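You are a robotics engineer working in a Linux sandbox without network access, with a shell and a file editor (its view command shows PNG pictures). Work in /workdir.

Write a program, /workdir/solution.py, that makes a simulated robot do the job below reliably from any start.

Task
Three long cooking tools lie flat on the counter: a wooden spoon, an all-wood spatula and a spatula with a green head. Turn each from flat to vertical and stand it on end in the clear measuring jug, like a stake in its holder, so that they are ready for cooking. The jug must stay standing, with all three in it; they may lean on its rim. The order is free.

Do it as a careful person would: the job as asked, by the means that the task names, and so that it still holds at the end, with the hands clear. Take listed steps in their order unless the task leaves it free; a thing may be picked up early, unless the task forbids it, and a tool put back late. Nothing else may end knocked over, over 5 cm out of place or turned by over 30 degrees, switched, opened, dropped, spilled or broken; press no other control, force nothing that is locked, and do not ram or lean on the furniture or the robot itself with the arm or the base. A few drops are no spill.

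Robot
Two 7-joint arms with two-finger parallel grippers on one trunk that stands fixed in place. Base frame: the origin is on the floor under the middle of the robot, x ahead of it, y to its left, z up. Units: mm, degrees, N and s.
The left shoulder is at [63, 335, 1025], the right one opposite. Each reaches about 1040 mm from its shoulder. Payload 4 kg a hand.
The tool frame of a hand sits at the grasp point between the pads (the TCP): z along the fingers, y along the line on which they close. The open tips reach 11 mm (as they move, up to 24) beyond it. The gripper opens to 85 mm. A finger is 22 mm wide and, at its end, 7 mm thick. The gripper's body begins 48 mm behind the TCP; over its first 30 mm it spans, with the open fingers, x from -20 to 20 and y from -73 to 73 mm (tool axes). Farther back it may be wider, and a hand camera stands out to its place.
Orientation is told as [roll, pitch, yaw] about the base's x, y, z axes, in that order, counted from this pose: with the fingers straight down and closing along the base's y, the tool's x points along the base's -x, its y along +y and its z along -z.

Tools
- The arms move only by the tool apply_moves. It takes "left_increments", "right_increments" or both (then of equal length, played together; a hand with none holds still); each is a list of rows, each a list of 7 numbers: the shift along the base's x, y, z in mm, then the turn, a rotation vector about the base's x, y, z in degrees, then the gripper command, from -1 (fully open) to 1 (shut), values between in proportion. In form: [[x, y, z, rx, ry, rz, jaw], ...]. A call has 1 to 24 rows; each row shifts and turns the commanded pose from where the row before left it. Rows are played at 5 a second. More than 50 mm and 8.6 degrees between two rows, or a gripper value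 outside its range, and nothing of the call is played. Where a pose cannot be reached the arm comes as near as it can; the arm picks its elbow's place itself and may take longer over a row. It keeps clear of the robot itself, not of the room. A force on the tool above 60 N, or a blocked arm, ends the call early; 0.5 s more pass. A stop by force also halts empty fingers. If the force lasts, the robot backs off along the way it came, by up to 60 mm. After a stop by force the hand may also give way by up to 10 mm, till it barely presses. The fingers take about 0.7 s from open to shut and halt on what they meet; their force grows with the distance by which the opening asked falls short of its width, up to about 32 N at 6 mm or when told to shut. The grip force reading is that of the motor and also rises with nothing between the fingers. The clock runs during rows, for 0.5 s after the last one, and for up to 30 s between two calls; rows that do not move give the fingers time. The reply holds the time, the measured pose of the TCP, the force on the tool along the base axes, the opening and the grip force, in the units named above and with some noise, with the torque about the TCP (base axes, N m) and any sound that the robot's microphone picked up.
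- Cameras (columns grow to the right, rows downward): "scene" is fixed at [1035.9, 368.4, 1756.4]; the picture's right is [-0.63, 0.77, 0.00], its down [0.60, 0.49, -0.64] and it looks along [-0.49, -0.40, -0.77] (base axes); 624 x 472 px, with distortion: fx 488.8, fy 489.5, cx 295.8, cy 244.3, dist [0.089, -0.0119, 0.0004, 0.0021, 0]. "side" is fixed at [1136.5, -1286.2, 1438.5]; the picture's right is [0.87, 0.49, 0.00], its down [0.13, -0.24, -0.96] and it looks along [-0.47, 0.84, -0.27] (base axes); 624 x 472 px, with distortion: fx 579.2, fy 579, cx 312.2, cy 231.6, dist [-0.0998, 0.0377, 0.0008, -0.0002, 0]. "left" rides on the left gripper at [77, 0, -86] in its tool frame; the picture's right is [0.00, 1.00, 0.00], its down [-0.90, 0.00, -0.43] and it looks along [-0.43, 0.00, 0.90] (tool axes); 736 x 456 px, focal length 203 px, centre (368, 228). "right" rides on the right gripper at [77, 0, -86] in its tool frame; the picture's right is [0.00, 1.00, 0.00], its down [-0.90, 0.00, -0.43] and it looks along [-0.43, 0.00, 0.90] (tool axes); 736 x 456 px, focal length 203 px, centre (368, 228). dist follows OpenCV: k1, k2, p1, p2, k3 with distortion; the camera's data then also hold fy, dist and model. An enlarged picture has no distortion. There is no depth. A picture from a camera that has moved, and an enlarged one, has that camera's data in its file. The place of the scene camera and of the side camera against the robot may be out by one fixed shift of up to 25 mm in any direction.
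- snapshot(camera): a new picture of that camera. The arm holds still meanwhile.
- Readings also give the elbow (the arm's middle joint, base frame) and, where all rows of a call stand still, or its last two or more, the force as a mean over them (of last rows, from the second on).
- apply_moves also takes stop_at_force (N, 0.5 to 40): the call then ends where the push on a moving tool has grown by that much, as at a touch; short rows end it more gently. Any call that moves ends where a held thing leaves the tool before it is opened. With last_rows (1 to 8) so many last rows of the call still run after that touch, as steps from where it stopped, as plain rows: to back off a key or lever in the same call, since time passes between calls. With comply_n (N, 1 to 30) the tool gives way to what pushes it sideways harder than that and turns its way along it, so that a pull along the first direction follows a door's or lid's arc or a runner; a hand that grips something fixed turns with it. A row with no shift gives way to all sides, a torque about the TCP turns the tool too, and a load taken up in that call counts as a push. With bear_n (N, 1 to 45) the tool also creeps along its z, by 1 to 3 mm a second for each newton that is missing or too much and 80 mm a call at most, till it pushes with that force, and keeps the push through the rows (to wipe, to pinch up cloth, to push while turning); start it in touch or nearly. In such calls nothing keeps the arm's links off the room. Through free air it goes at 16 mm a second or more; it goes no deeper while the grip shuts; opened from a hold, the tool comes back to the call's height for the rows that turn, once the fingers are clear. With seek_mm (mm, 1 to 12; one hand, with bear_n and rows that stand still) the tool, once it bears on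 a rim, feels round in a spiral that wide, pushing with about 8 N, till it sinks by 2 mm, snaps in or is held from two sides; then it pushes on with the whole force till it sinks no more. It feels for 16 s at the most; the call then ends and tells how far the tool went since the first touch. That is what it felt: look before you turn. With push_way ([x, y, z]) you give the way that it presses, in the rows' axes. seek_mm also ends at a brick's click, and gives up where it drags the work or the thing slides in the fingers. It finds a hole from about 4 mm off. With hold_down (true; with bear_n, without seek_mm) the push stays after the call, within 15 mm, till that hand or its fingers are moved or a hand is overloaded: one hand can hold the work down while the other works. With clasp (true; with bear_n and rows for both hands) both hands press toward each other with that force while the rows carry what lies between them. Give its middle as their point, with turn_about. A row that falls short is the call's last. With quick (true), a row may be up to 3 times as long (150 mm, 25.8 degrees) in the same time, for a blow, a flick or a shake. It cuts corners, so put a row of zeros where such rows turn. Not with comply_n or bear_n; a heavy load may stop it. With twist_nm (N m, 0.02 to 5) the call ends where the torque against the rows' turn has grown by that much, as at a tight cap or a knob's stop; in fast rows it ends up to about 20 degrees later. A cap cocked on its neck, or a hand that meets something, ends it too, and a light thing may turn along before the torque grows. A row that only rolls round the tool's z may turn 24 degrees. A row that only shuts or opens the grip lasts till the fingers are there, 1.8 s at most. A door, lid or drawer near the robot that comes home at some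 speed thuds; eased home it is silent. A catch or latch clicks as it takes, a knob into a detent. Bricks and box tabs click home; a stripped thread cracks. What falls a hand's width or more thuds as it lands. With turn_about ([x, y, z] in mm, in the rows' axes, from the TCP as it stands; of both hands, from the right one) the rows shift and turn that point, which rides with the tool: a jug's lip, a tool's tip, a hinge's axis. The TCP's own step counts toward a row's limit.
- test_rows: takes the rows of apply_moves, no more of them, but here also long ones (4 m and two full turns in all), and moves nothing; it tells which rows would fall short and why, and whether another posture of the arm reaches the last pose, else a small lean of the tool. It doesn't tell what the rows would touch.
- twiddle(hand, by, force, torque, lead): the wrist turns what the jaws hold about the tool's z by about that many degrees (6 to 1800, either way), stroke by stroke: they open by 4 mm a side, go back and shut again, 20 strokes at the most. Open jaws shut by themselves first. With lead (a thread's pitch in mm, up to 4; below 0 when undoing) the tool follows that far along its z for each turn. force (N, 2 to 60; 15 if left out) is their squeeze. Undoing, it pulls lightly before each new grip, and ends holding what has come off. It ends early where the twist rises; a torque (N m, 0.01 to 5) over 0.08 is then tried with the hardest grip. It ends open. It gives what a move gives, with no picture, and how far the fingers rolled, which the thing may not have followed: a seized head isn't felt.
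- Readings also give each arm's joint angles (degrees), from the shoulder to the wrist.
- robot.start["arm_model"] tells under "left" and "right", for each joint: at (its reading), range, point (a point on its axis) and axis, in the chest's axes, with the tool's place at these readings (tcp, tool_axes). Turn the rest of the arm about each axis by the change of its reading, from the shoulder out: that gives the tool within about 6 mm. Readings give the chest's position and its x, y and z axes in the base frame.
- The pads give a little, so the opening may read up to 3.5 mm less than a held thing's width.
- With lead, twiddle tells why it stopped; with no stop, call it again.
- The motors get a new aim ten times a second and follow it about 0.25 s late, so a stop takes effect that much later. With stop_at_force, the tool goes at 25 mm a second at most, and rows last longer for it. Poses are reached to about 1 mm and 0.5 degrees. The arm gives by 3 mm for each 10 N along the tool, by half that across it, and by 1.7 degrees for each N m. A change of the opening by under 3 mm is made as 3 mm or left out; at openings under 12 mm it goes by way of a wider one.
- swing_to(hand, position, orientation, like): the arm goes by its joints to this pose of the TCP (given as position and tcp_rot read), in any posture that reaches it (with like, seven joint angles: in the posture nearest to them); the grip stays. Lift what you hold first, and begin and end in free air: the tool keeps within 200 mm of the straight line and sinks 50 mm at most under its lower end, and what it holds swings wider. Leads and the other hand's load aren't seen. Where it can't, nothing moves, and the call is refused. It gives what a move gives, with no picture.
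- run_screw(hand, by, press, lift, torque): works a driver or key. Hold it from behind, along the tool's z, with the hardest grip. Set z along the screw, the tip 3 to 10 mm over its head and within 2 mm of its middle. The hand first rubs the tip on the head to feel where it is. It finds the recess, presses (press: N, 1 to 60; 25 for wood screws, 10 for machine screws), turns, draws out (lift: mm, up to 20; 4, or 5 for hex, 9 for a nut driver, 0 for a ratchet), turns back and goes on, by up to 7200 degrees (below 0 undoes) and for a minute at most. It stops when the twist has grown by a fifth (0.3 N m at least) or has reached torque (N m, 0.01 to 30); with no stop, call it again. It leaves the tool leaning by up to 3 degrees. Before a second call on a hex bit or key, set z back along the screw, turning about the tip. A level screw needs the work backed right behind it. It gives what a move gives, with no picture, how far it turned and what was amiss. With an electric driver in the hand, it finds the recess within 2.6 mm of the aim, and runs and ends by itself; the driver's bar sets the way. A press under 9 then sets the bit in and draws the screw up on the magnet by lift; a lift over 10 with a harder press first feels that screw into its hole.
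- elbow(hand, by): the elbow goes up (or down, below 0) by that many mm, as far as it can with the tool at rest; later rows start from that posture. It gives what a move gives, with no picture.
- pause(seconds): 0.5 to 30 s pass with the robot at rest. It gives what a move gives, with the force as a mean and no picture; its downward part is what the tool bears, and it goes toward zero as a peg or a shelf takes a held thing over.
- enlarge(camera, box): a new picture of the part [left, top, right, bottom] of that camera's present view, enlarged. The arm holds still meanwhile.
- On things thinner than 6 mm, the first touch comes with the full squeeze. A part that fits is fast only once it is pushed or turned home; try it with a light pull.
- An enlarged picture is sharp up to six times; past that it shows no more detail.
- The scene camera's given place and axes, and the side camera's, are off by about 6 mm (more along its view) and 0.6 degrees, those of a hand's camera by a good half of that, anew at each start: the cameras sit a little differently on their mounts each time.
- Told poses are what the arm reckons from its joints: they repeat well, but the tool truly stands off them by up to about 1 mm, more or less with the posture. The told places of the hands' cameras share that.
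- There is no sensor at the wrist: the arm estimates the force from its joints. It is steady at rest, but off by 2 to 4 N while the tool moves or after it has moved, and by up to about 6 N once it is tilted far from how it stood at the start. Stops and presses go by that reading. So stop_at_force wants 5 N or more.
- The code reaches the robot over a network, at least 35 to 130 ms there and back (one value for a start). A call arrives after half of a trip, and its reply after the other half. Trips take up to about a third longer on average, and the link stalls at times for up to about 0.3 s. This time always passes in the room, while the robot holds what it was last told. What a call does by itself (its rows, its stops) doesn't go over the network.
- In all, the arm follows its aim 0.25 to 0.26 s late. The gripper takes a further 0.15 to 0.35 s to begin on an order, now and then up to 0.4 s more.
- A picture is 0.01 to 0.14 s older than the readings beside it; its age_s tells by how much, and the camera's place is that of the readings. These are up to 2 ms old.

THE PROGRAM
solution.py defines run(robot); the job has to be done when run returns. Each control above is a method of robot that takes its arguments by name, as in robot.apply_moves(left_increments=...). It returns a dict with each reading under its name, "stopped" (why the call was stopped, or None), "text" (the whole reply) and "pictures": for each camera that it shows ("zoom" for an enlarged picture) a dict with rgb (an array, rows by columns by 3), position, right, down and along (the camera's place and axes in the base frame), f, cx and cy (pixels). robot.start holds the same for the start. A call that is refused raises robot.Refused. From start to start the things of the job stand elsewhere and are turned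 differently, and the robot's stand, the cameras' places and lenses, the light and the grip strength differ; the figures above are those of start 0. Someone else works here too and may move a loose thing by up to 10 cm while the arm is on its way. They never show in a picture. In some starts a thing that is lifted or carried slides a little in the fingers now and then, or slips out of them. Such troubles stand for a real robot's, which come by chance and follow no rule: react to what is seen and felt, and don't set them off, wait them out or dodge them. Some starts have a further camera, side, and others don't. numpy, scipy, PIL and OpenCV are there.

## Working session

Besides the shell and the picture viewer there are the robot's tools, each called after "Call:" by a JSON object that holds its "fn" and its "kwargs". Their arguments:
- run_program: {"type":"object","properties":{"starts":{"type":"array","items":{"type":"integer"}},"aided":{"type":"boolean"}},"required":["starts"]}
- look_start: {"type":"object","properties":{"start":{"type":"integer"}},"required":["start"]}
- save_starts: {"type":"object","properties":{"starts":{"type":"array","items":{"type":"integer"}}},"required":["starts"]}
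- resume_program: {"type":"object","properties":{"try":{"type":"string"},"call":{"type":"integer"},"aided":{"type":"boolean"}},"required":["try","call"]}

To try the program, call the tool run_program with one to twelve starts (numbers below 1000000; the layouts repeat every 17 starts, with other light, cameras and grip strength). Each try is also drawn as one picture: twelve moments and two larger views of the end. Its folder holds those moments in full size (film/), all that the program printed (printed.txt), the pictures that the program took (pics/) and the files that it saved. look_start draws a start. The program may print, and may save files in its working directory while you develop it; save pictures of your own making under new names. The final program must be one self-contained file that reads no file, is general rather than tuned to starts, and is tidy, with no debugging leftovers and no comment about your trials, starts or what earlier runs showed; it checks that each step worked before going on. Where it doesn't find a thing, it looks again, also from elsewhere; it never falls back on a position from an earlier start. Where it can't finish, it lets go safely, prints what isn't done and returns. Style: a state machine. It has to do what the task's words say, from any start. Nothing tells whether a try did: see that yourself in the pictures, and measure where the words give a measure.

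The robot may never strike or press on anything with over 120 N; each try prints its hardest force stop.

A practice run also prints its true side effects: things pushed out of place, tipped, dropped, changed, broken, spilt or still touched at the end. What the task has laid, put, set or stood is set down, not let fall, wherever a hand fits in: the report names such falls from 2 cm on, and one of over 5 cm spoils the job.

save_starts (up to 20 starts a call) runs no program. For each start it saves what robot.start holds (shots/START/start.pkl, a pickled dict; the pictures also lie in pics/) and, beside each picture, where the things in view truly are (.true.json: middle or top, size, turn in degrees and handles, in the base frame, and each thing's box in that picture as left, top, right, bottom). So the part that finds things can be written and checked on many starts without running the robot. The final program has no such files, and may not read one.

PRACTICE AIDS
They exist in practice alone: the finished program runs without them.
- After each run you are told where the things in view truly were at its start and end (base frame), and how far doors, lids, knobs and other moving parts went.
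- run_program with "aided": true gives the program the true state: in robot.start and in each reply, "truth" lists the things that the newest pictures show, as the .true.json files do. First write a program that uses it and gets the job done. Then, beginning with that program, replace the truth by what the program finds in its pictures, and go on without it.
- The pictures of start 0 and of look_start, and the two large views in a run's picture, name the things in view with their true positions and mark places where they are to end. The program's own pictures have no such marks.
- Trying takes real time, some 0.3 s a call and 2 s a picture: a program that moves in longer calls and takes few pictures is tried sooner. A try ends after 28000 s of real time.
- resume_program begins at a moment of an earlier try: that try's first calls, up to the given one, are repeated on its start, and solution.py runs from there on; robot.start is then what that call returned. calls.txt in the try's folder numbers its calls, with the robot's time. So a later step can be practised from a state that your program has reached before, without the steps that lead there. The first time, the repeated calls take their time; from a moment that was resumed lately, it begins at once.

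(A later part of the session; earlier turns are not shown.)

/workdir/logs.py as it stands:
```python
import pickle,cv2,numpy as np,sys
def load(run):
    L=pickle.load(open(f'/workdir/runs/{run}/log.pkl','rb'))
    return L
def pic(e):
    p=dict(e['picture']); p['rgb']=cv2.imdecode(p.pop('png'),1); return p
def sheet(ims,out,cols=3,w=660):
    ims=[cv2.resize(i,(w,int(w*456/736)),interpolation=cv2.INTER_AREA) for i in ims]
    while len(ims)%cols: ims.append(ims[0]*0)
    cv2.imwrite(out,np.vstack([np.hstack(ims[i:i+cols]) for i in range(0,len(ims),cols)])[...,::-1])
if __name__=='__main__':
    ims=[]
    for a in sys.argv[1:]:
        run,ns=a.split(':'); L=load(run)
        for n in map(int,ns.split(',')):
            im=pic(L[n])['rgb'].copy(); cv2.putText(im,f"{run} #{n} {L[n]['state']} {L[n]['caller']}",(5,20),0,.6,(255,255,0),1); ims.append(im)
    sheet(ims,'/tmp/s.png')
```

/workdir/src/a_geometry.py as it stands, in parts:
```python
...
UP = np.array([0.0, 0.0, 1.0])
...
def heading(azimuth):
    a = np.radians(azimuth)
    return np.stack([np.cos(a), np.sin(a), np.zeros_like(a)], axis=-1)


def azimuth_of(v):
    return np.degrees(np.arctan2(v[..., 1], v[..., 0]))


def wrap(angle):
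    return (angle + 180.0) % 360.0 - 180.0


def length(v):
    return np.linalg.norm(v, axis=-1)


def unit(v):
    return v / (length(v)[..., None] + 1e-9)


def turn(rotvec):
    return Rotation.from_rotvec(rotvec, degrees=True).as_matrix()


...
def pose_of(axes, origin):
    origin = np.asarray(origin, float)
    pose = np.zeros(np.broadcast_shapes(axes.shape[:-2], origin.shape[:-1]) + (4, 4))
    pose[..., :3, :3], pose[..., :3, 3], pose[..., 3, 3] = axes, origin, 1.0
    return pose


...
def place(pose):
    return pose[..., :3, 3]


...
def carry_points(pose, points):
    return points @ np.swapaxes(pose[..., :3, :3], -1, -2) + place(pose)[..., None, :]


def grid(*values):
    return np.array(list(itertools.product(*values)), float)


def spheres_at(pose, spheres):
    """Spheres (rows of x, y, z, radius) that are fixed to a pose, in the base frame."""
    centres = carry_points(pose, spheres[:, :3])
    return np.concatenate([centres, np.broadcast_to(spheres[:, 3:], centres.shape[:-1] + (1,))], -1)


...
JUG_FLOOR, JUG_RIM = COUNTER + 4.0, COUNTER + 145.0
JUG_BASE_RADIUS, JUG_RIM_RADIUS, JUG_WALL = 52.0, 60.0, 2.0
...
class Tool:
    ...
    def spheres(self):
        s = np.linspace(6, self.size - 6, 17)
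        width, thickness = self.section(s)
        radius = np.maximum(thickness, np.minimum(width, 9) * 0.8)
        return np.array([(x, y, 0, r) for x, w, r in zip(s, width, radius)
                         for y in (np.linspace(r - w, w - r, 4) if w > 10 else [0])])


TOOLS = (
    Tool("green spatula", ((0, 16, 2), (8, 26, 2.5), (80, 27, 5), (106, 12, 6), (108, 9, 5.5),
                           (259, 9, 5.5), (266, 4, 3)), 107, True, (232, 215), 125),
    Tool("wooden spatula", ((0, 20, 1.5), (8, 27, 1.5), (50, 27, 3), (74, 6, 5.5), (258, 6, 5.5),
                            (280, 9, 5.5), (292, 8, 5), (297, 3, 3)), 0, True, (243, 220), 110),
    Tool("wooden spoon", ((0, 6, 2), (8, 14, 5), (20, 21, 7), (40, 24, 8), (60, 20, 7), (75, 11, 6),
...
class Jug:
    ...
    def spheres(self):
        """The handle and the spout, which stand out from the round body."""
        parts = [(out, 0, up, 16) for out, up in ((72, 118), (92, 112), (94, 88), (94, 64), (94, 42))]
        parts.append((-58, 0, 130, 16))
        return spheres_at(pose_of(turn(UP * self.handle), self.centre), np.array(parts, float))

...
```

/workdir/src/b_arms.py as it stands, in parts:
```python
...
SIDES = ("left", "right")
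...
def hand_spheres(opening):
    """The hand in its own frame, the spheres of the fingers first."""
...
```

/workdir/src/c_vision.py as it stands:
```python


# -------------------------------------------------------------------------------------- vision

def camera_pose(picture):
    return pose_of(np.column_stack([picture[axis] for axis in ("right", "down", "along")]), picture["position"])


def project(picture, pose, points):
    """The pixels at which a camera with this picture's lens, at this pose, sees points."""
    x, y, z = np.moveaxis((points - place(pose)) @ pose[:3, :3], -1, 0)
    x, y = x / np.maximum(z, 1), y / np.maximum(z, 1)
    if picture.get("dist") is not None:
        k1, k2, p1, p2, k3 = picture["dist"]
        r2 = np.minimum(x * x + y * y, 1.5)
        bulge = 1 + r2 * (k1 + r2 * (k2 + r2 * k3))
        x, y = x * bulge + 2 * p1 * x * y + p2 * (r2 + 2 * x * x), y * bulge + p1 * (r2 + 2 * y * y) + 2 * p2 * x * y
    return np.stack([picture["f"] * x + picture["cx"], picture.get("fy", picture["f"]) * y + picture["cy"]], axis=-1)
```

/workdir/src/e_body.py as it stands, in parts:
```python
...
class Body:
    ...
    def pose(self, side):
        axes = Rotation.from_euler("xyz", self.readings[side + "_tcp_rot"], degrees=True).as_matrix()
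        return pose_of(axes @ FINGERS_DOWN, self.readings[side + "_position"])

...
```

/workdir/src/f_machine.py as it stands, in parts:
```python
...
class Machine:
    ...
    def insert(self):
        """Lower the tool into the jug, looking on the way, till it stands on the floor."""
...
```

View /tmp/s.png

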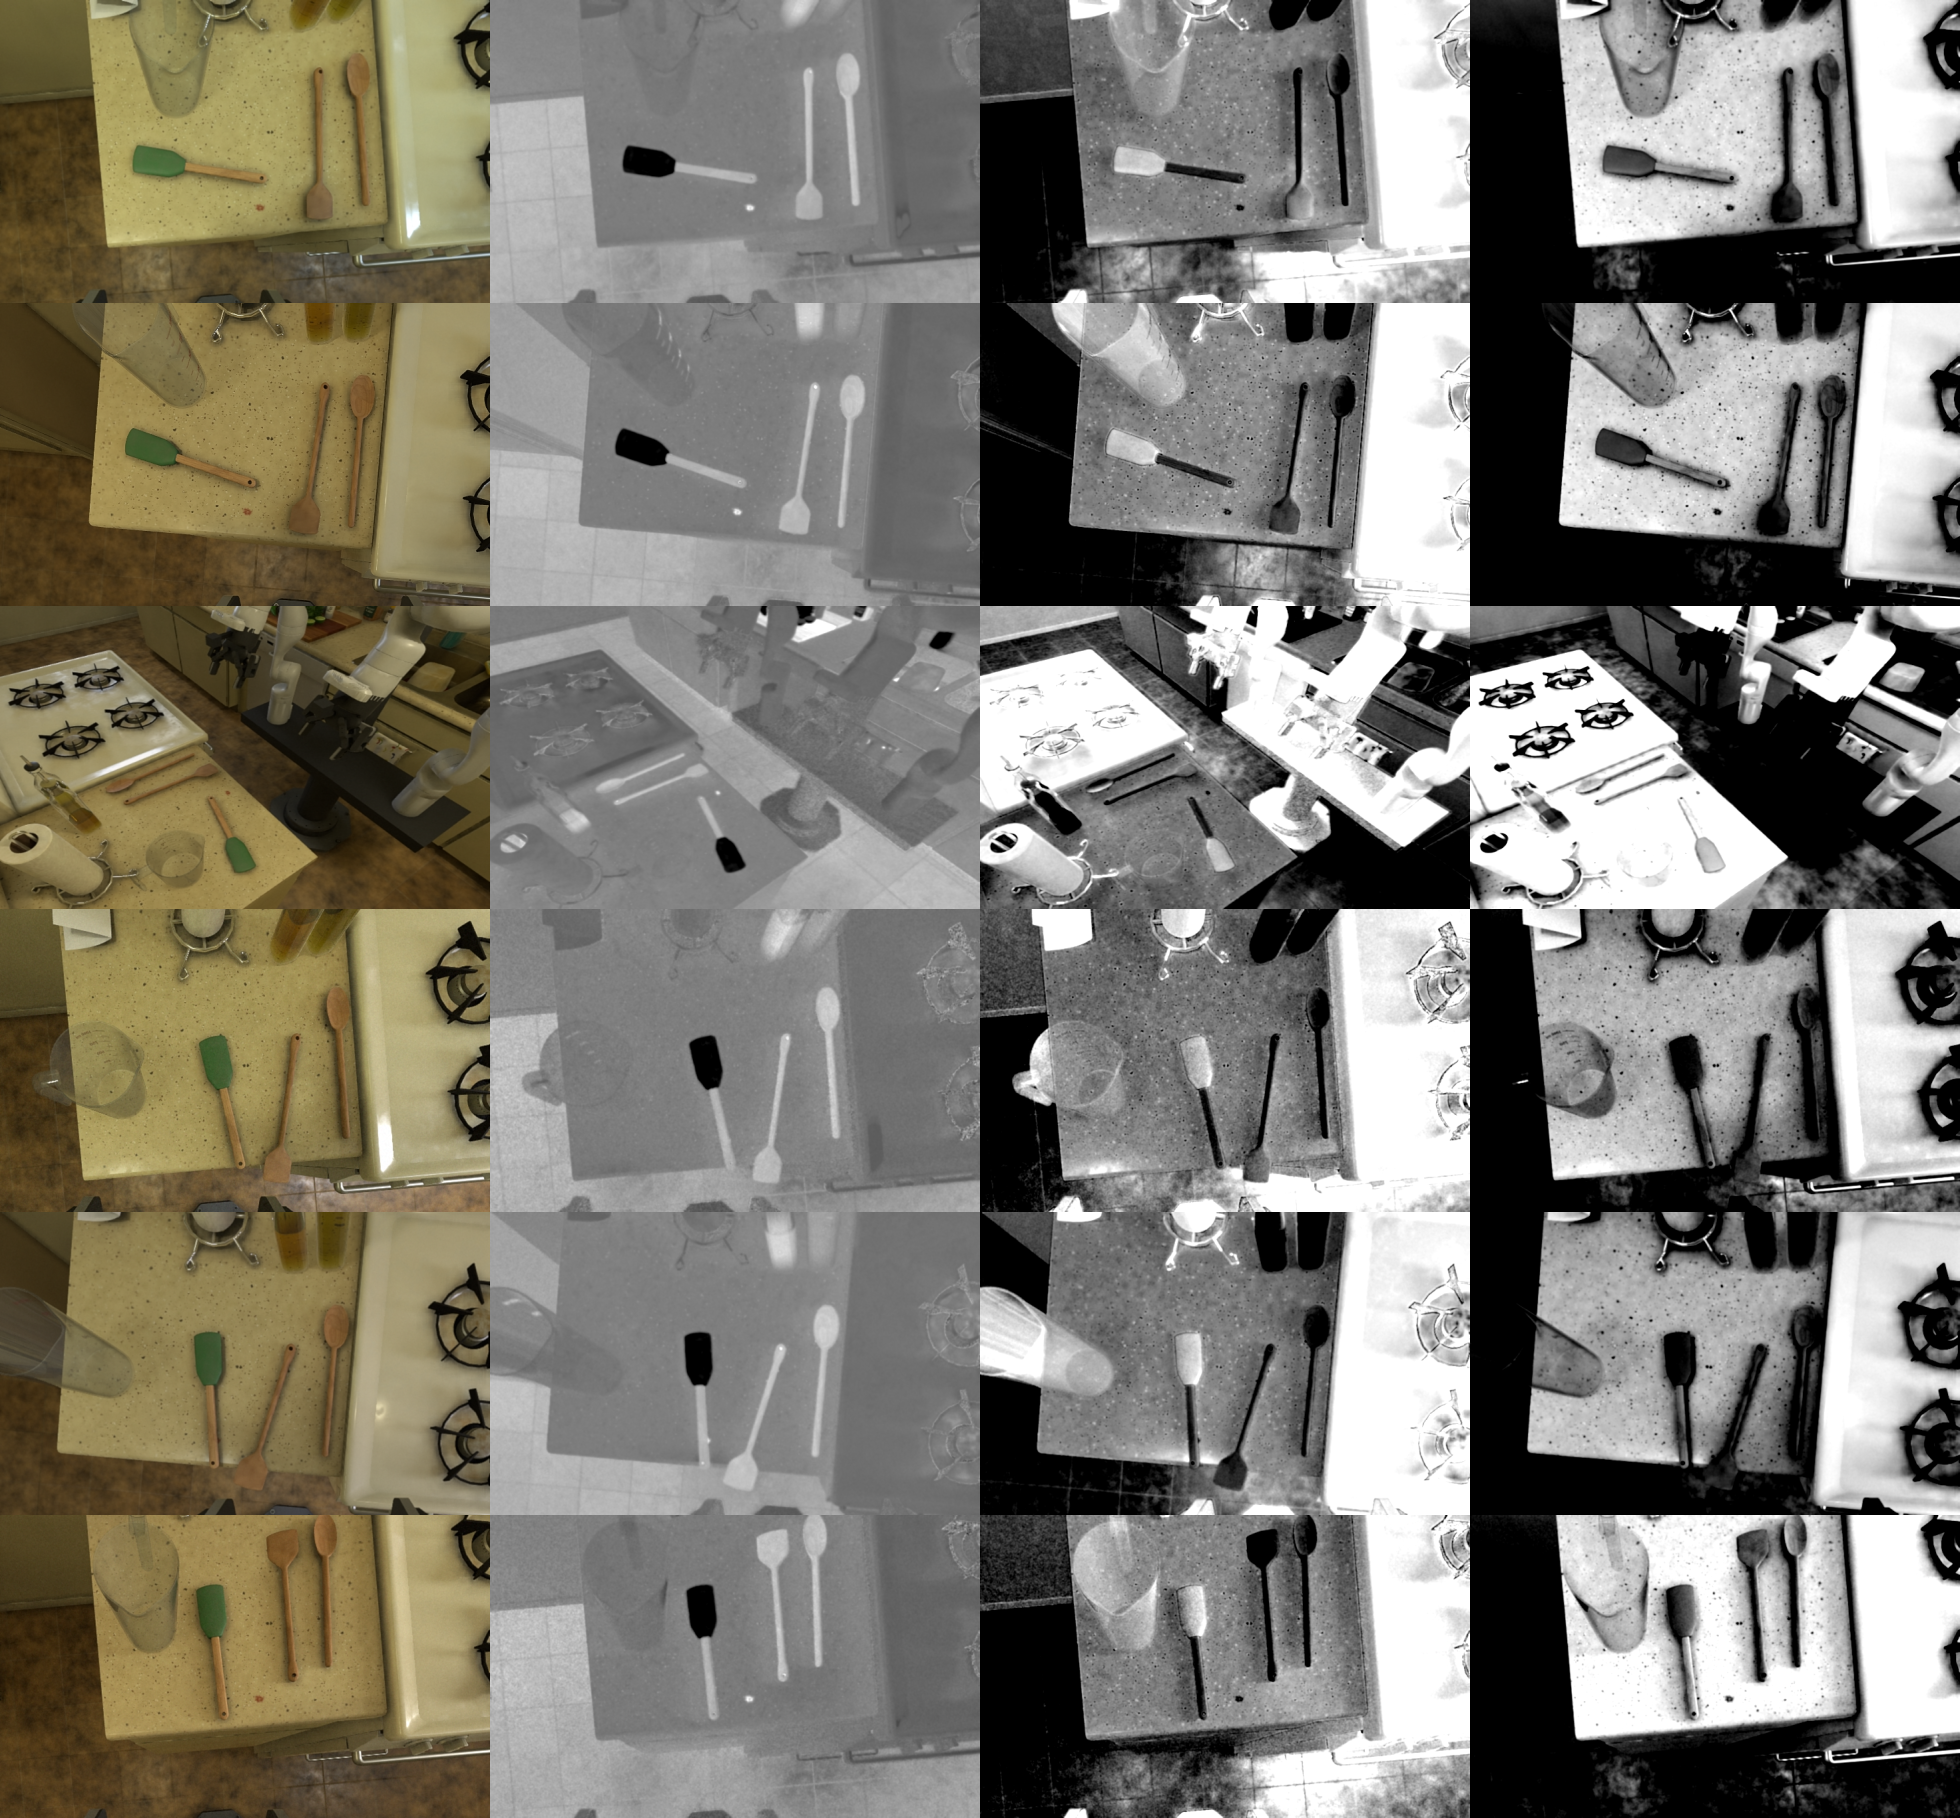

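```bash
cd /workdir; cat > vlib.py <<'E'
import glob,os
os.environ['OMP_NUM_THREADS']='1'; os.environ['OPENBLAS_NUM_THREADS']='1'
from logs import *
cv2.setNumThreads(1)
exec(compile(''.join(open(f).read() for f in sorted(glob.glob('/workdir/src/*.py'))),'solution','exec'))
np.set_printoptions(precision=1,suppress=True,linewidth=170)
NAMES={'green spatula':'silicone spatula','wooden spatula':'wooden spatula','wooden spoon':'wooden spoon'}
BYNAME={t.name:t for t in TOOLS}
RUNS=[os.path.basename(os.path.dirname(f)) for f in sorted(glob.glob('/workdir/runs/00[79]*/log.pkl'))]
def true_jug(e):
    j=e['truth']['measuring jug_top']; return np.array(j['top']),j['yaw']
def draw(im,p,pts,col=(255,0,255),k=1):
    for u in project(p,camera_pose(p),pts.reshape(-1,3)):
        if np.abs(u).max()<1e4: cv2.circle(im,tuple(((u+.5)*k*16-8).astype(int)),16,col,-1,cv2.LINE_AA,4)
E
cat > t5.py <<'E'
from vlib import *
ims=[]
for run in RUNS[8:]:
    L=load(run); n=[i for i,e in enumerate(L) if e['caller']=='see_jug'][0]; e=L[n]; p=pic(e); im=p['rgb'].copy()
    im=np.clip((im.astype(float)-np.median(im,axis=(0,1)))*2.2+140,0,255).astype(np.uint8)
    c,y=true_jug(e); a=np.arange(0,360,10.)
    draw(im,p,c+52*heading(a)-UP*4); draw(im,p,c+60*heading(a)+UP*141)
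    draw(im,p,c+np.array([r*heading(y)+UP*z for r,z in [(-72,141),(72,125),(85,125),(97,120),(97,100),(97,80),(97,60),(97,40)]]),(255,0,0))
    ims.append(im[:,130:620]); print(run,n,c,y)
cv2.imwrite('/tmp/s.png',np.vstack([np.hstack(ims[i:i+4]) for i in range(0,12,4)])[...,::-1])
E
python t5.py
```

```text
009_start18 6 [615. 143. 919.] 21.0
009_start19 6 [820. 160. 919.] 0.0
009_start20 6 [640. 281. 919.] 99.0
009_start21 6 [786. 214. 919.] -4.0
009_start22 6 [640. 233. 919.] 30.0
009_start25 6 [795. 190. 919.] 0.0
009_start26 6 [741. 289. 919.] 51.0
009_start28 6 [870. 155. 919.] 0.0
009_start30 6 [795. 196. 919.] 177.0
009_start31 6 [817.  44. 919.] 96.0
009_start32 13 [721. 149. 919.] -4.0
009_start33 6 [769.  98. 919.] 107.0
```

View /tmp/s.png

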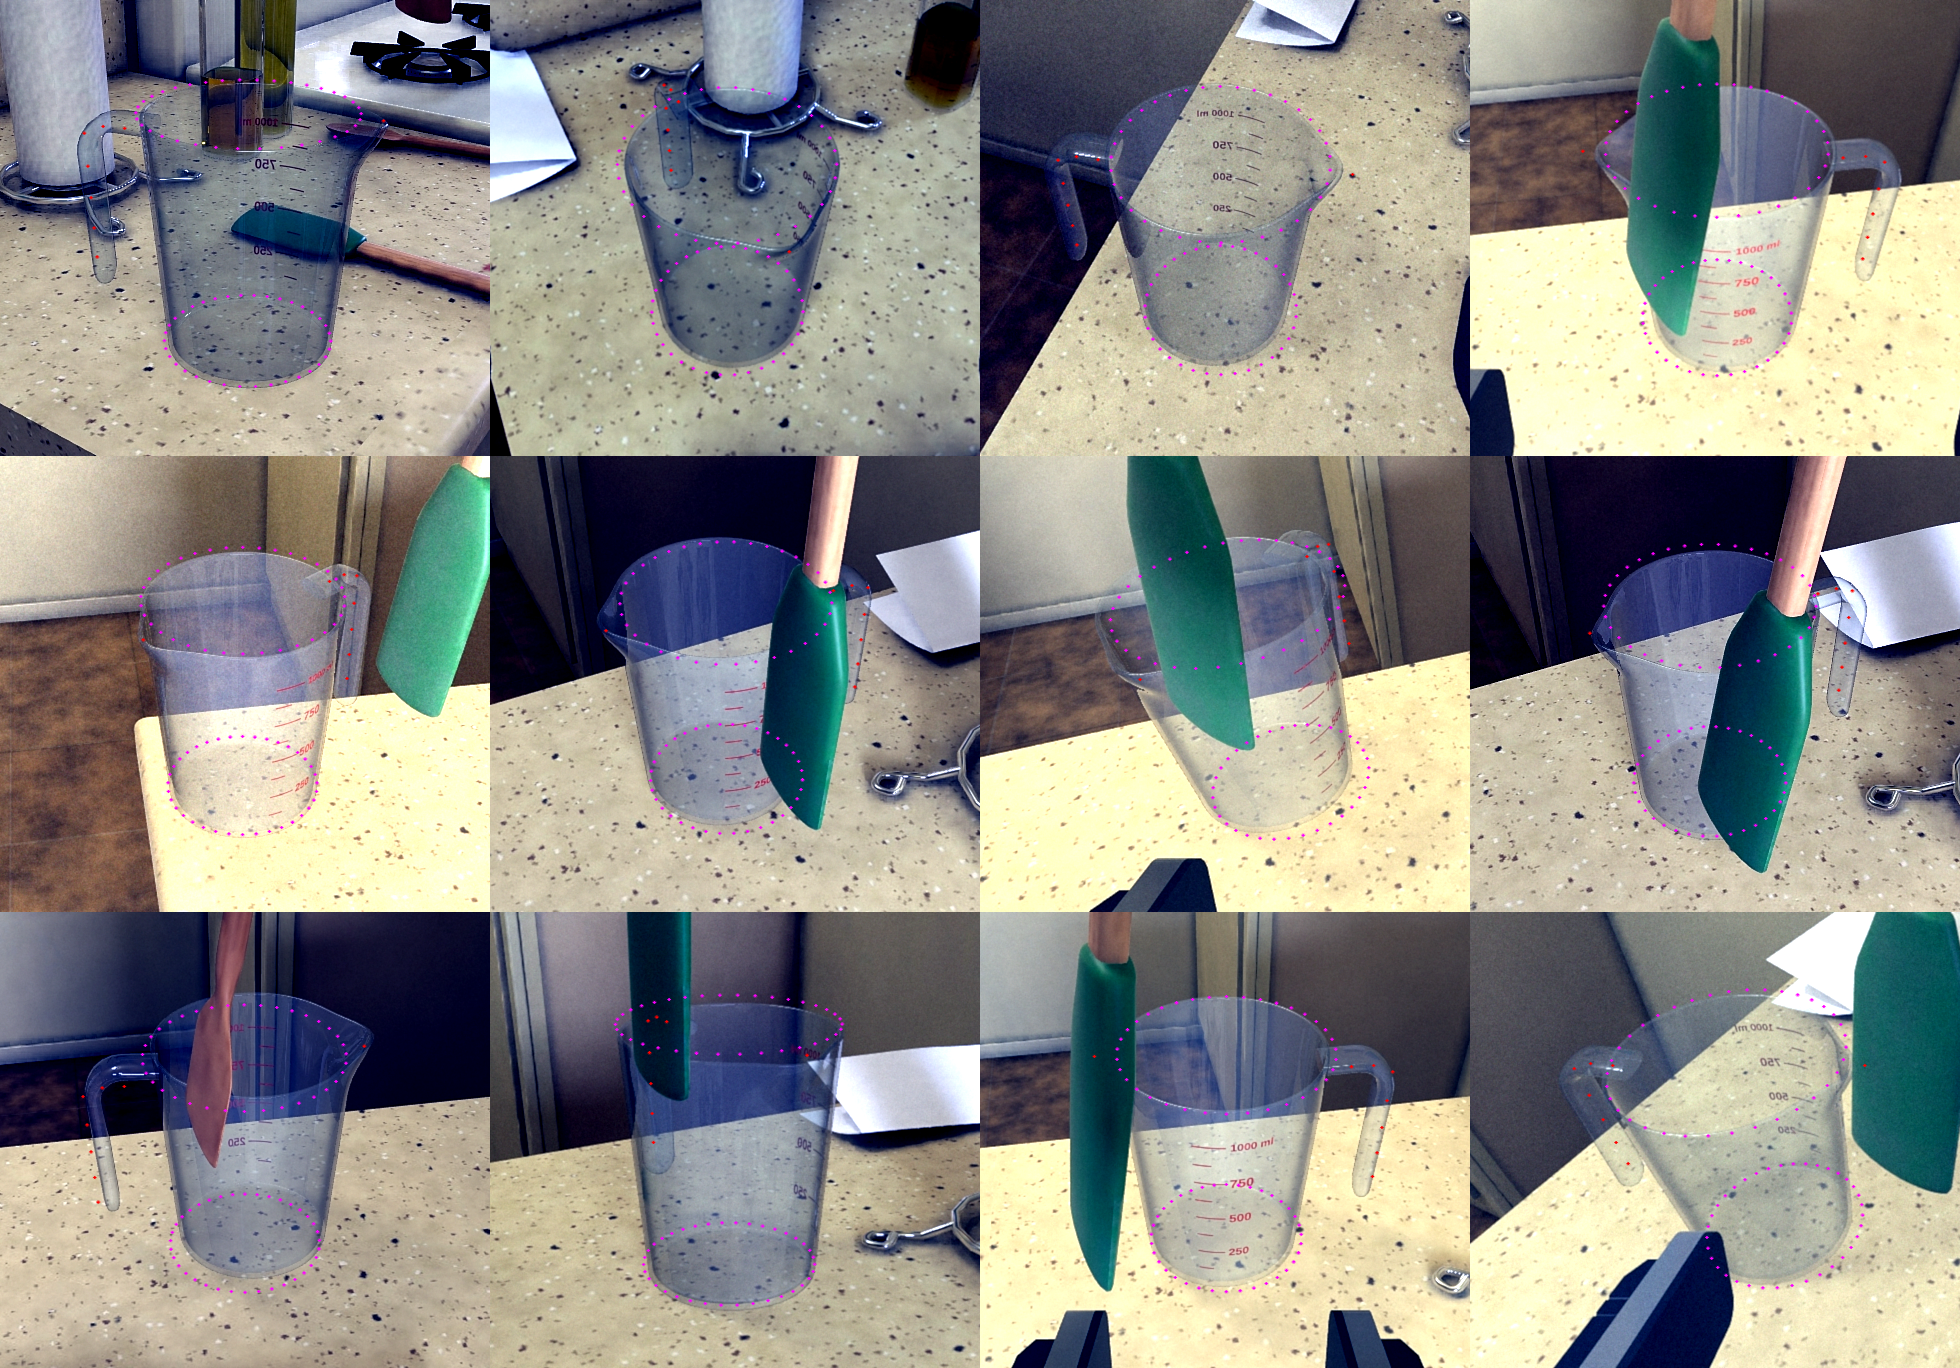

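```bash
cd /workdir; cat >> src/c_vision.py <<'E'


class View:
    """A picture as two maps: redness marks wood and the green head, haze marks clear plastic."""

    def __init__(self, picture, arms):
        self.picture, self.pose = picture, camera_pose(picture)
        red, green, blue = cv2.split(np.log(cv2.GaussianBlur(picture["rgb"].astype(np.float32), (0, 0), 0.8) + 8))
        self.redness, self.haze = red - green, blue - (red + green) / 2 - HAZE_K * green
        self.blot(arms * (1, 1, 1, 0.8))

    def blot(self, spheres):
        """Blank out what spheres cover."""
        depths = (spheres[:, :3] - place(self.pose)) @ self.pose[:3, 2]
        for pixel, depth, radius in zip(project(self.picture, self.pose, spheres[:, :3]), depths, spheres[:, 3]):
            if depth > radius:
                for layer in (self.redness, self.haze):
                    cv2.circle(layer, pixel.astype(int).tolist(), int(self.picture["f"] * radius / depth), np.nan, -1)

    def read(self, layer, points):
        """A map's values at a table of points; NaN where they are not seen."""
        pixels = project(self.picture, self.pose, points).astype(np.float32)
        return cv2.remap(layer, pixels, None, cv2.INTER_LINEAR, borderValue=np.nan)


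HAZE_K = 0.3


def agreement(contrast, least=0.35):
    """The mean of the contrasts that are seen, each counted up to 1; less where few are seen."""
    return np.nansum(np.tanh(contrast), axis=1) / np.maximum(np.isfinite(contrast).sum(axis=1), least * contrast.shape[1])


def tool_match(tool, poses, view, slack):
    """How well a view shows a tool's outline at each of these poses, give or take slack."""
    s = np.linspace(5, tool.size - 5, 30)
    section = np.column_stack([0 * s, *tool.section(s)])
    across = unit(np.cross((place(view.pose) - place(poses))[:, None] @ poses[:, :3, :3], (1, 0, 0)))
    half = length(section * across)[..., None]
    edge, axis = section ** 2 * across / half, np.outer(s, (1, 0, 0))
    ends = np.repeat(tool.ends, 3, axis=0) + np.outer((-8, 0, 8, -1, 0, 1), (0, 1, 0))
    inward = np.outer((1, 1, 1, -1, -1, -1), (slack, 0, 0)) + 0 * across
    within, beyond = (np.hstack([axis + side, axis - side, ends + end]) for side, end in
                      ((edge * np.maximum(1 - slack / half, 0), inward), (edge + slack * across, -inward)))
    contrast = view.read(view.redness, carry_points(poses, within)) - view.read(view.redness, carry_points(poses, beyond))
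    return agreement(contrast / np.where(within[0, :, 0] < tool.green_to, -0.2, 0.12))


def jug_edges():
    """Points on the rim, the base and the handle of a jug, with the way along each edge and into the plastic."""
    azimuth = np.arange(0, 360, 12.0)
    out, along = heading(azimuth), heading(azimuth + 90)
    spout = 13 * np.maximum(0, 1 - np.abs(azimuth - 180) / 30)[:, None]
    rim = (JUG_RIM_RADIUS + spout) * out + UP * (JUG_RIM - JUG_FLOOR)
    base = (JUG_BASE_RADIUS - 2) * out
    return np.vstack([rim, base]), np.vstack([along, along]), np.vstack([base - rim, rim - base])


def jug_match(guesses, view, slack, handle=True):
    """How well a view shows a jug at each of these rows of x, y and the azimuth of its handle."""
    poses = pose_of(turn(guesses[:, 2:] * UP), np.insert(guesses[:, :2], 2, JUG_FLOOR, axis=1))
    eye = (place(view.pose) - place(poses))[:, None] @ poses[:, :3, :3]
    points, along, into = jug_edges()
    normal = unit(np.cross(points - eye, along))
    normal *= np.sign((normal * into).sum(axis=-1, keepdims=True))
    edges = [(points + 0 * eye, normal)]
    height = np.linspace(8, 125, 16)[:, None]
    radius = JUG_BASE_RADIUS - 1 + height * (JUG_RIM_RADIUS - JUG_BASE_RADIUS + 1) / (JUG_RIM - JUG_FLOOR)
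    slope = (JUG_RIM_RADIUS - JUG_BASE_RADIUS + 1) / (JUG_RIM - JUG_FLOOR)
    grazing = np.degrees(np.arccos(np.minimum((JUG_BASE_RADIUS - 1 + slope * eye[..., 2]) / length(eye[..., :2]), 1)))
    bar = np.array([(72, 0, 128), (84, 0, 128)] + [(95, 0, z) for z in range(112, 35, -12)], float)
    aside = unit(np.cross(bar - eye, np.gradient(bar, axis=0)))
    for side in (1, -1):
        out = heading(azimuth_of(eye) + side * grazing)
        edges.append((radius * out + height * UP, -out + 0 * height))
        if handle:
            edges.append((bar + 7 * side * aside, -side * aside))
    points, inward = (np.hstack(parts) for parts in zip(*edges))
    within, beyond = (view.read(view.haze, carry_points(poses, points + sign * slack * inward)) for sign in (1, -1))
    return agreement((within - beyond) / 0.05, 0.6)


def fit(match, guesses, steps):
    """The best of some rows of parameters, improved by ever smaller steps, and how well it matches."""
    best = guesses[np.concatenate([match(part, 5.0) for part in np.array_split(guesses, len(guesses) // 2000 + 1)]).argmax()]
    moves = grid(*[(0, -1, 1)] * len(steps)) * steps
    for scale in (1, 1, 0.5, 0.5, 0.25, 0.25):
        guesses = best + scale * moves
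        matches = match(guesses, 1.2 + 3 * scale)
        best = guesses[matches.argmax()]
    return best, matches.max()
E
cat > tj.py <<'E'
from vlib import *
import time
G=globals()
def view(e):
    st=pickle.load(open('shots/0/start.pkl','rb')) if 'st' not in G else G['st']; G['st']=st
    sp=np.vstack([spheres_at(e['hands'][s],hand_spheres(e['openings'][s])) for s in SIDES])
    return View(pic(e),sp)
if __name__=='__main__':
  for HAZE_K in map(float,sys.argv[1:]):
    res=[]
    for run in RUNS:
        L=load(run)
        for n,e in enumerate(L):
            if e['caller']!='see_jug' or e['state']=='insert': continue
            v=view(e); c,y=true_jug(e)
            g=grid(c[0]+np.arange(-42,43,6),c[1]+np.arange(-42,43,6),(y,))
            b,m=fit(lambda q,s:jug_match(q,v,s),g,(4,4,6))
            far=g[length(g[:,:2]-b[:2])>20]; b2,m2=fit(lambda q,s:jug_match(q,v,s)-(length(q[:,:2]-b[:2])<15),far,(4,4,6))
            res.append((*(b[:2]-c[:2]),wrap(b[2]-y),m,m2))
            if length(b[:2]-c[:2])>12 or m<.25 or m2>.6*m: print(run,n,np.round(res[-1],2).tolist())
    res=np.array(res); np.set_printoptions(precision=2)
    print('K',HAZE_K,len(res),'mean',res.mean(0),'sd',res.std(0),'min m',res[:,3].min(),'max m2',res[:,4].max(),'ratio',(res[:,4]/res[:,3]).mean())
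E
time python tj.py 0 0.15 0.3
```

```text
007_start0 22 [1.0, 1.0, -1.5, 0.56, 0.34]
007_start0 63 [0.0, 4.0, 0.0, 0.52, 0.36]
007_start1 13 [3.0, -2.0, 6.0, 0.48, 0.31]
007_start1 18 [3.0, -1.0, -1.5, 0.4, 0.28]
007_start15 16 [6.0, 5.0, 6.0, 0.41, 0.25]
007_start15 32 [4.0, 5.0, 6.0, 0.48, 0.29]
007_start2 27 [3.0, -1.0, -4.5, 0.48, 0.33]
007_start6 6 [-4.0, -4.0, -6.0, 0.47, 0.38]
007_start6 11 [-4.0, -4.0, -1.5, 0.45, 0.27]
007_start7 41 [2.0, -2.0, -1.5, 0.46, 0.35]
007_start7 47 [2.0, -1.0, -1.5, 0.47, 0.32]
007_start7 52 [1.0, -3.0, -10.5, 0.45, 0.3]
007_start9 48 [5.0, -1.0, 7.5, 0.44, 0.28]
007_start9 53 [4.0, 3.0, 7.5, 0.59, 0.39]
009_start18 11 [-2.0, 1.0, -6.0, 0.47, 0.32]
009_start18 22 [-2.0, -1.0, 0.0, 0.51, 0.33]
009_start18 31 [-4.0, -3.0, 6.0, 0.46, 0.31]
009_start18 36 [-1.0, -1.0, -1.5, 0.42, 0.27]
009_start19 11 [4.0, -6.0, -3.0, 0.47, 0.32]
009_start19 33 [0.0, -5.0, 0.0, 0.45, 0.3]
009_start20 17 [-7.0, 10.0, -9.0, 0.54, 0.37]
009_start20 22 [-7.0, 10.0, 1.5, 0.58, 0.41]
009_start22 11 [-3.0, -2.0, -4.5, 0.57, 0.35]
009_start25 65 [-3.0, 6.0, 0.0, 0.66, 0.4]
009_start26 40 [-1.0, -1.0, 6.0, 0.53, 0.34]
009_start28 11 [0.0, -6.0, 0.0, 0.58, 0.36]
009_start28 17 [-1.0, -8.0, 1.5, 0.39, 0.24]
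009_start28 22 [0.0, -8.0, -1.5, 0.38, 0.26]
009_start30 6 [7.0, 12.0, -1.5, 0.67, 0.22]
009_start30 11 [6.0, 13.0, 1.5, 0.67, 0.24]
009_start31 11 [-4.0, -10.0, -3.0, 0.55, 0.39]
009_start32 35 [-1.0, 3.0, 3.0, 0.28, 0.36]
009_start32 40 [8.0, 31.0, 6.0, 0.2, 0.3]
009_start33 11 [0.0, 5.0, 1.5, 0.45, 0.3]
009_start33 28 [3.0, -10.0, 3.0, 0.48, 0.3]
009_start33 44 [3.0, -11.0, 3.0, 0.5, 0.34]
K 0.0 107 mean [0.57 0.23 0.11 0.52 0.28] sd [3.45 6.16 4.06 0.09 0.05] min m 0.20160829178010575 max m2 0.4142439755526456 ratio 0.560892385368241
007_start0 22 [1.0, 1.0, -1.5, 0.56, 0.34]
007_start0 63 [0.0, 4.0, 0.0, 0.52, 0.36]
007_start1 13 [3.0, -2.0, 6.0, 0.48, 0.31]
007_start1 18 [3.0, -1.0, -1.5, 0.4, 0.28]
007_start15 16 [6.0, 5.0, 6.0, 0.41, 0.25]
007_start15 32 [4.0, 5.0, 6.0, 0.48, 0.29]
007_start2 27 [3.0, -1.0, -4.5, 0.48, 0.33]
007_start6 6 [-4.0, -4.0, -6.0, 0.47, 0.38]
007_start6 11 [-4.0, -4.0, -1.5, 0.45, 0.27]
007_start7 41 [2.0, -2.0, -1.5, 0.46, 0.35]
007_start7 47 [2.0, -1.0, -1.5, 0.47, 0.32]
007_start7 52 [1.0, -3.0, -10.5, 0.45, 0.3]
007_start9 48 [5.0, -1.0, 7.5, 0.44, 0.28]
007_start9 53 [4.0, 3.0, 7.5, 0.59, 0.39]
009_start18 11 [-2.0, 1.0, -6.0, 0.47, 0.32]
009_start18 22 [-2.0, -1.0, 0.0, 0.51, 0.33]
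009_start18 31 [-4.0, -3.0, 6.0, 0.46, 0.31]
009_start18 36 [-1.0, -1.0, -1.5, 0.42, 0.27]
009_start19 11 [4.0, -6.0, -3.0, 0.47, 0.32]
009_start19 33 [0.0, -5.0, 0.0, 0.45, 0.3]
009_start20 17 [-7.0, 10.0, -9.0, 0.54, 0.37]
009_start20 22 [-7.0, 10.0, 1.5, 0.58, 0.41]
009_start22 11 [-3.0, -2.0, -4.5, 0.57, 0.35]
009_start25 65 [-3.0, 6.0, 0.0, 0.66, 0.4]
009_start26 40 [-1.0, -1.0, 6.0, 0.53, 0.34]
009_start28 11 [0.0, -6.0, 0.0, 0.58, 0.36]
009_start28 17 [-1.0, -8.0, 1.5, 0.39, 0.24]
009_start28 22 [0.0, -8.0, -1.5, 0.38, 0.26]
009_start30 6 [7.0, 12.0, -1.5, 0.67, 0.22]
009_start30 11 [6.0, 13.0, 1.5, 0.67, 0.24]
009_start31 11 [-4.0, -10.0, -3.0, 0.55, 0.39]
009_start32 35 [-1.0, 3.0, 3.0, 0.28, 0.36]
009_start32 40 [8.0, 31.0, 6.0, 0.2, 0.3]
009_start33 11 [0.0, 5.0, 1.5, 0.45, 0.3]
009_start33 28 [3.0, -10.0, 3.0, 0.48, 0.3]
009_start33 44 [3.0, -11.0, 3.0, 0.5, 0.34]
K 0.15 107 mean [0.57 0.23 0.11 0.52 0.28] sd [3.45 6.16 4.06 0.09 0.05] min m 0.20160829178010575 max m2 0.4142439755526456 ratio 0.560892385368241
007_start0 22 [1.0, 1.0, -1.5, 0.56, 0.34]
007_start0 63 [0.0, 4.0, 0.0, 0.52, 0.36]
007_start1 13 [3.0, -2.0, 6.0, 0.48, 0.31]
007_start1 18 [3.0, -1.0, -1.5, 0.4, 0.28]
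007_start15 16 [6.0, 5.0, 6.0, 0.41, 0.25]
007_start15 32 [4.0, 5.0, 6.0, 0.48, 0.29]
007_start2 27 [3.0, -1.0, -4.5, 0.48, 0.33]
007_start6 6 [-4.0, -4.0, -6.0, 0.47, 0.38]
007_start6 11 [-4.0, -4.0, -1.5, 0.45, 0.27]
007_start7 41 [2.0, -2.0, -1.5, 0.46, 0.35]
007_start7 47 [2.0, -1.0, -1.5, 0.47, 0.32]
007_start7 52 [1.0, -3.0, -10.5, 0.45, 0.3]
007_start9 48 [5.0, -1.0, 7.5, 0.44, 0.28]
007_start9 53 [4.0, 3.0, 7.5, 0.59, 0.39]
009_start18 11 [-2.0, 1.0, -6.0, 0.47, 0.32]
009_start18 22 [-2.0, -1.0, 0.0, 0.51, 0.33]
009_start18 31 [-4.0, -3.0, 6.0, 0.46, 0.31]
009_start18 36 [-1.0, -1.0, -1.5, 0.42, 0.27]
009_start19 11 [4.0, -6.0, -3.0, 0.47, 0.32]
009_start19 33 [0.0, -5.0, 0.0, 0.45, 0.3]
009_start20 17 [-7.0, 10.0, -9.0, 0.54, 0.37]
009_start20 22 [-7.0, 10.0, 1.5, 0.58, 0.41]
009_start22 11 [-3.0, -2.0, -4.5, 0.57, 0.35]
009_start25 65 [-3.0, 6.0, 0.0, 0.66, 0.4]
009_start26 40 [-1.0, -1.0, 6.0, 0.53, 0.34]
009_start28 11 [0.0, -6.0, 0.0, 0.58, 0.36]
009_start28 17 [-1.0, -8.0, 1.5, 0.39, 0.24]
009_start28 22 [0.0, -8.0, -1.5, 0.38, 0.26]
009_start30 6 [7.0, 12.0, -1.5, 0.67, 0.22]
009_start30 11 [6.0, 13.0, 1.5, 0.67, 0.24]
009_start31 11 [-4.0, -10.0, -3.0, 0.55, 0.39]
009_start32 35 [-1.0, 3.0, 3.0, 0.28, 0.36]
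009_start32 40 [8.0, 31.0, 6.0, 0.2, 0.3]
009_start33 11 [0.0, 5.0, 1.5, 0.45, 0.3]
009_start33 28 [3.0, -10.0, 3.0, 0.48, 0.3]
009_start33 44 [3.0, -11.0, 3.0, 0.5, 0.34]
K 0.3 107 mean [0.57 0.23 0.11 0.52 0.28] sd [3.45 6.16 4.06 0.09 0.05] min m 0.20160829178010575 max m2 0.4142439755526456 ratio 0.560892385368241
real	0m8.211s
user	0m7.469s
sys	0m0.487s
```

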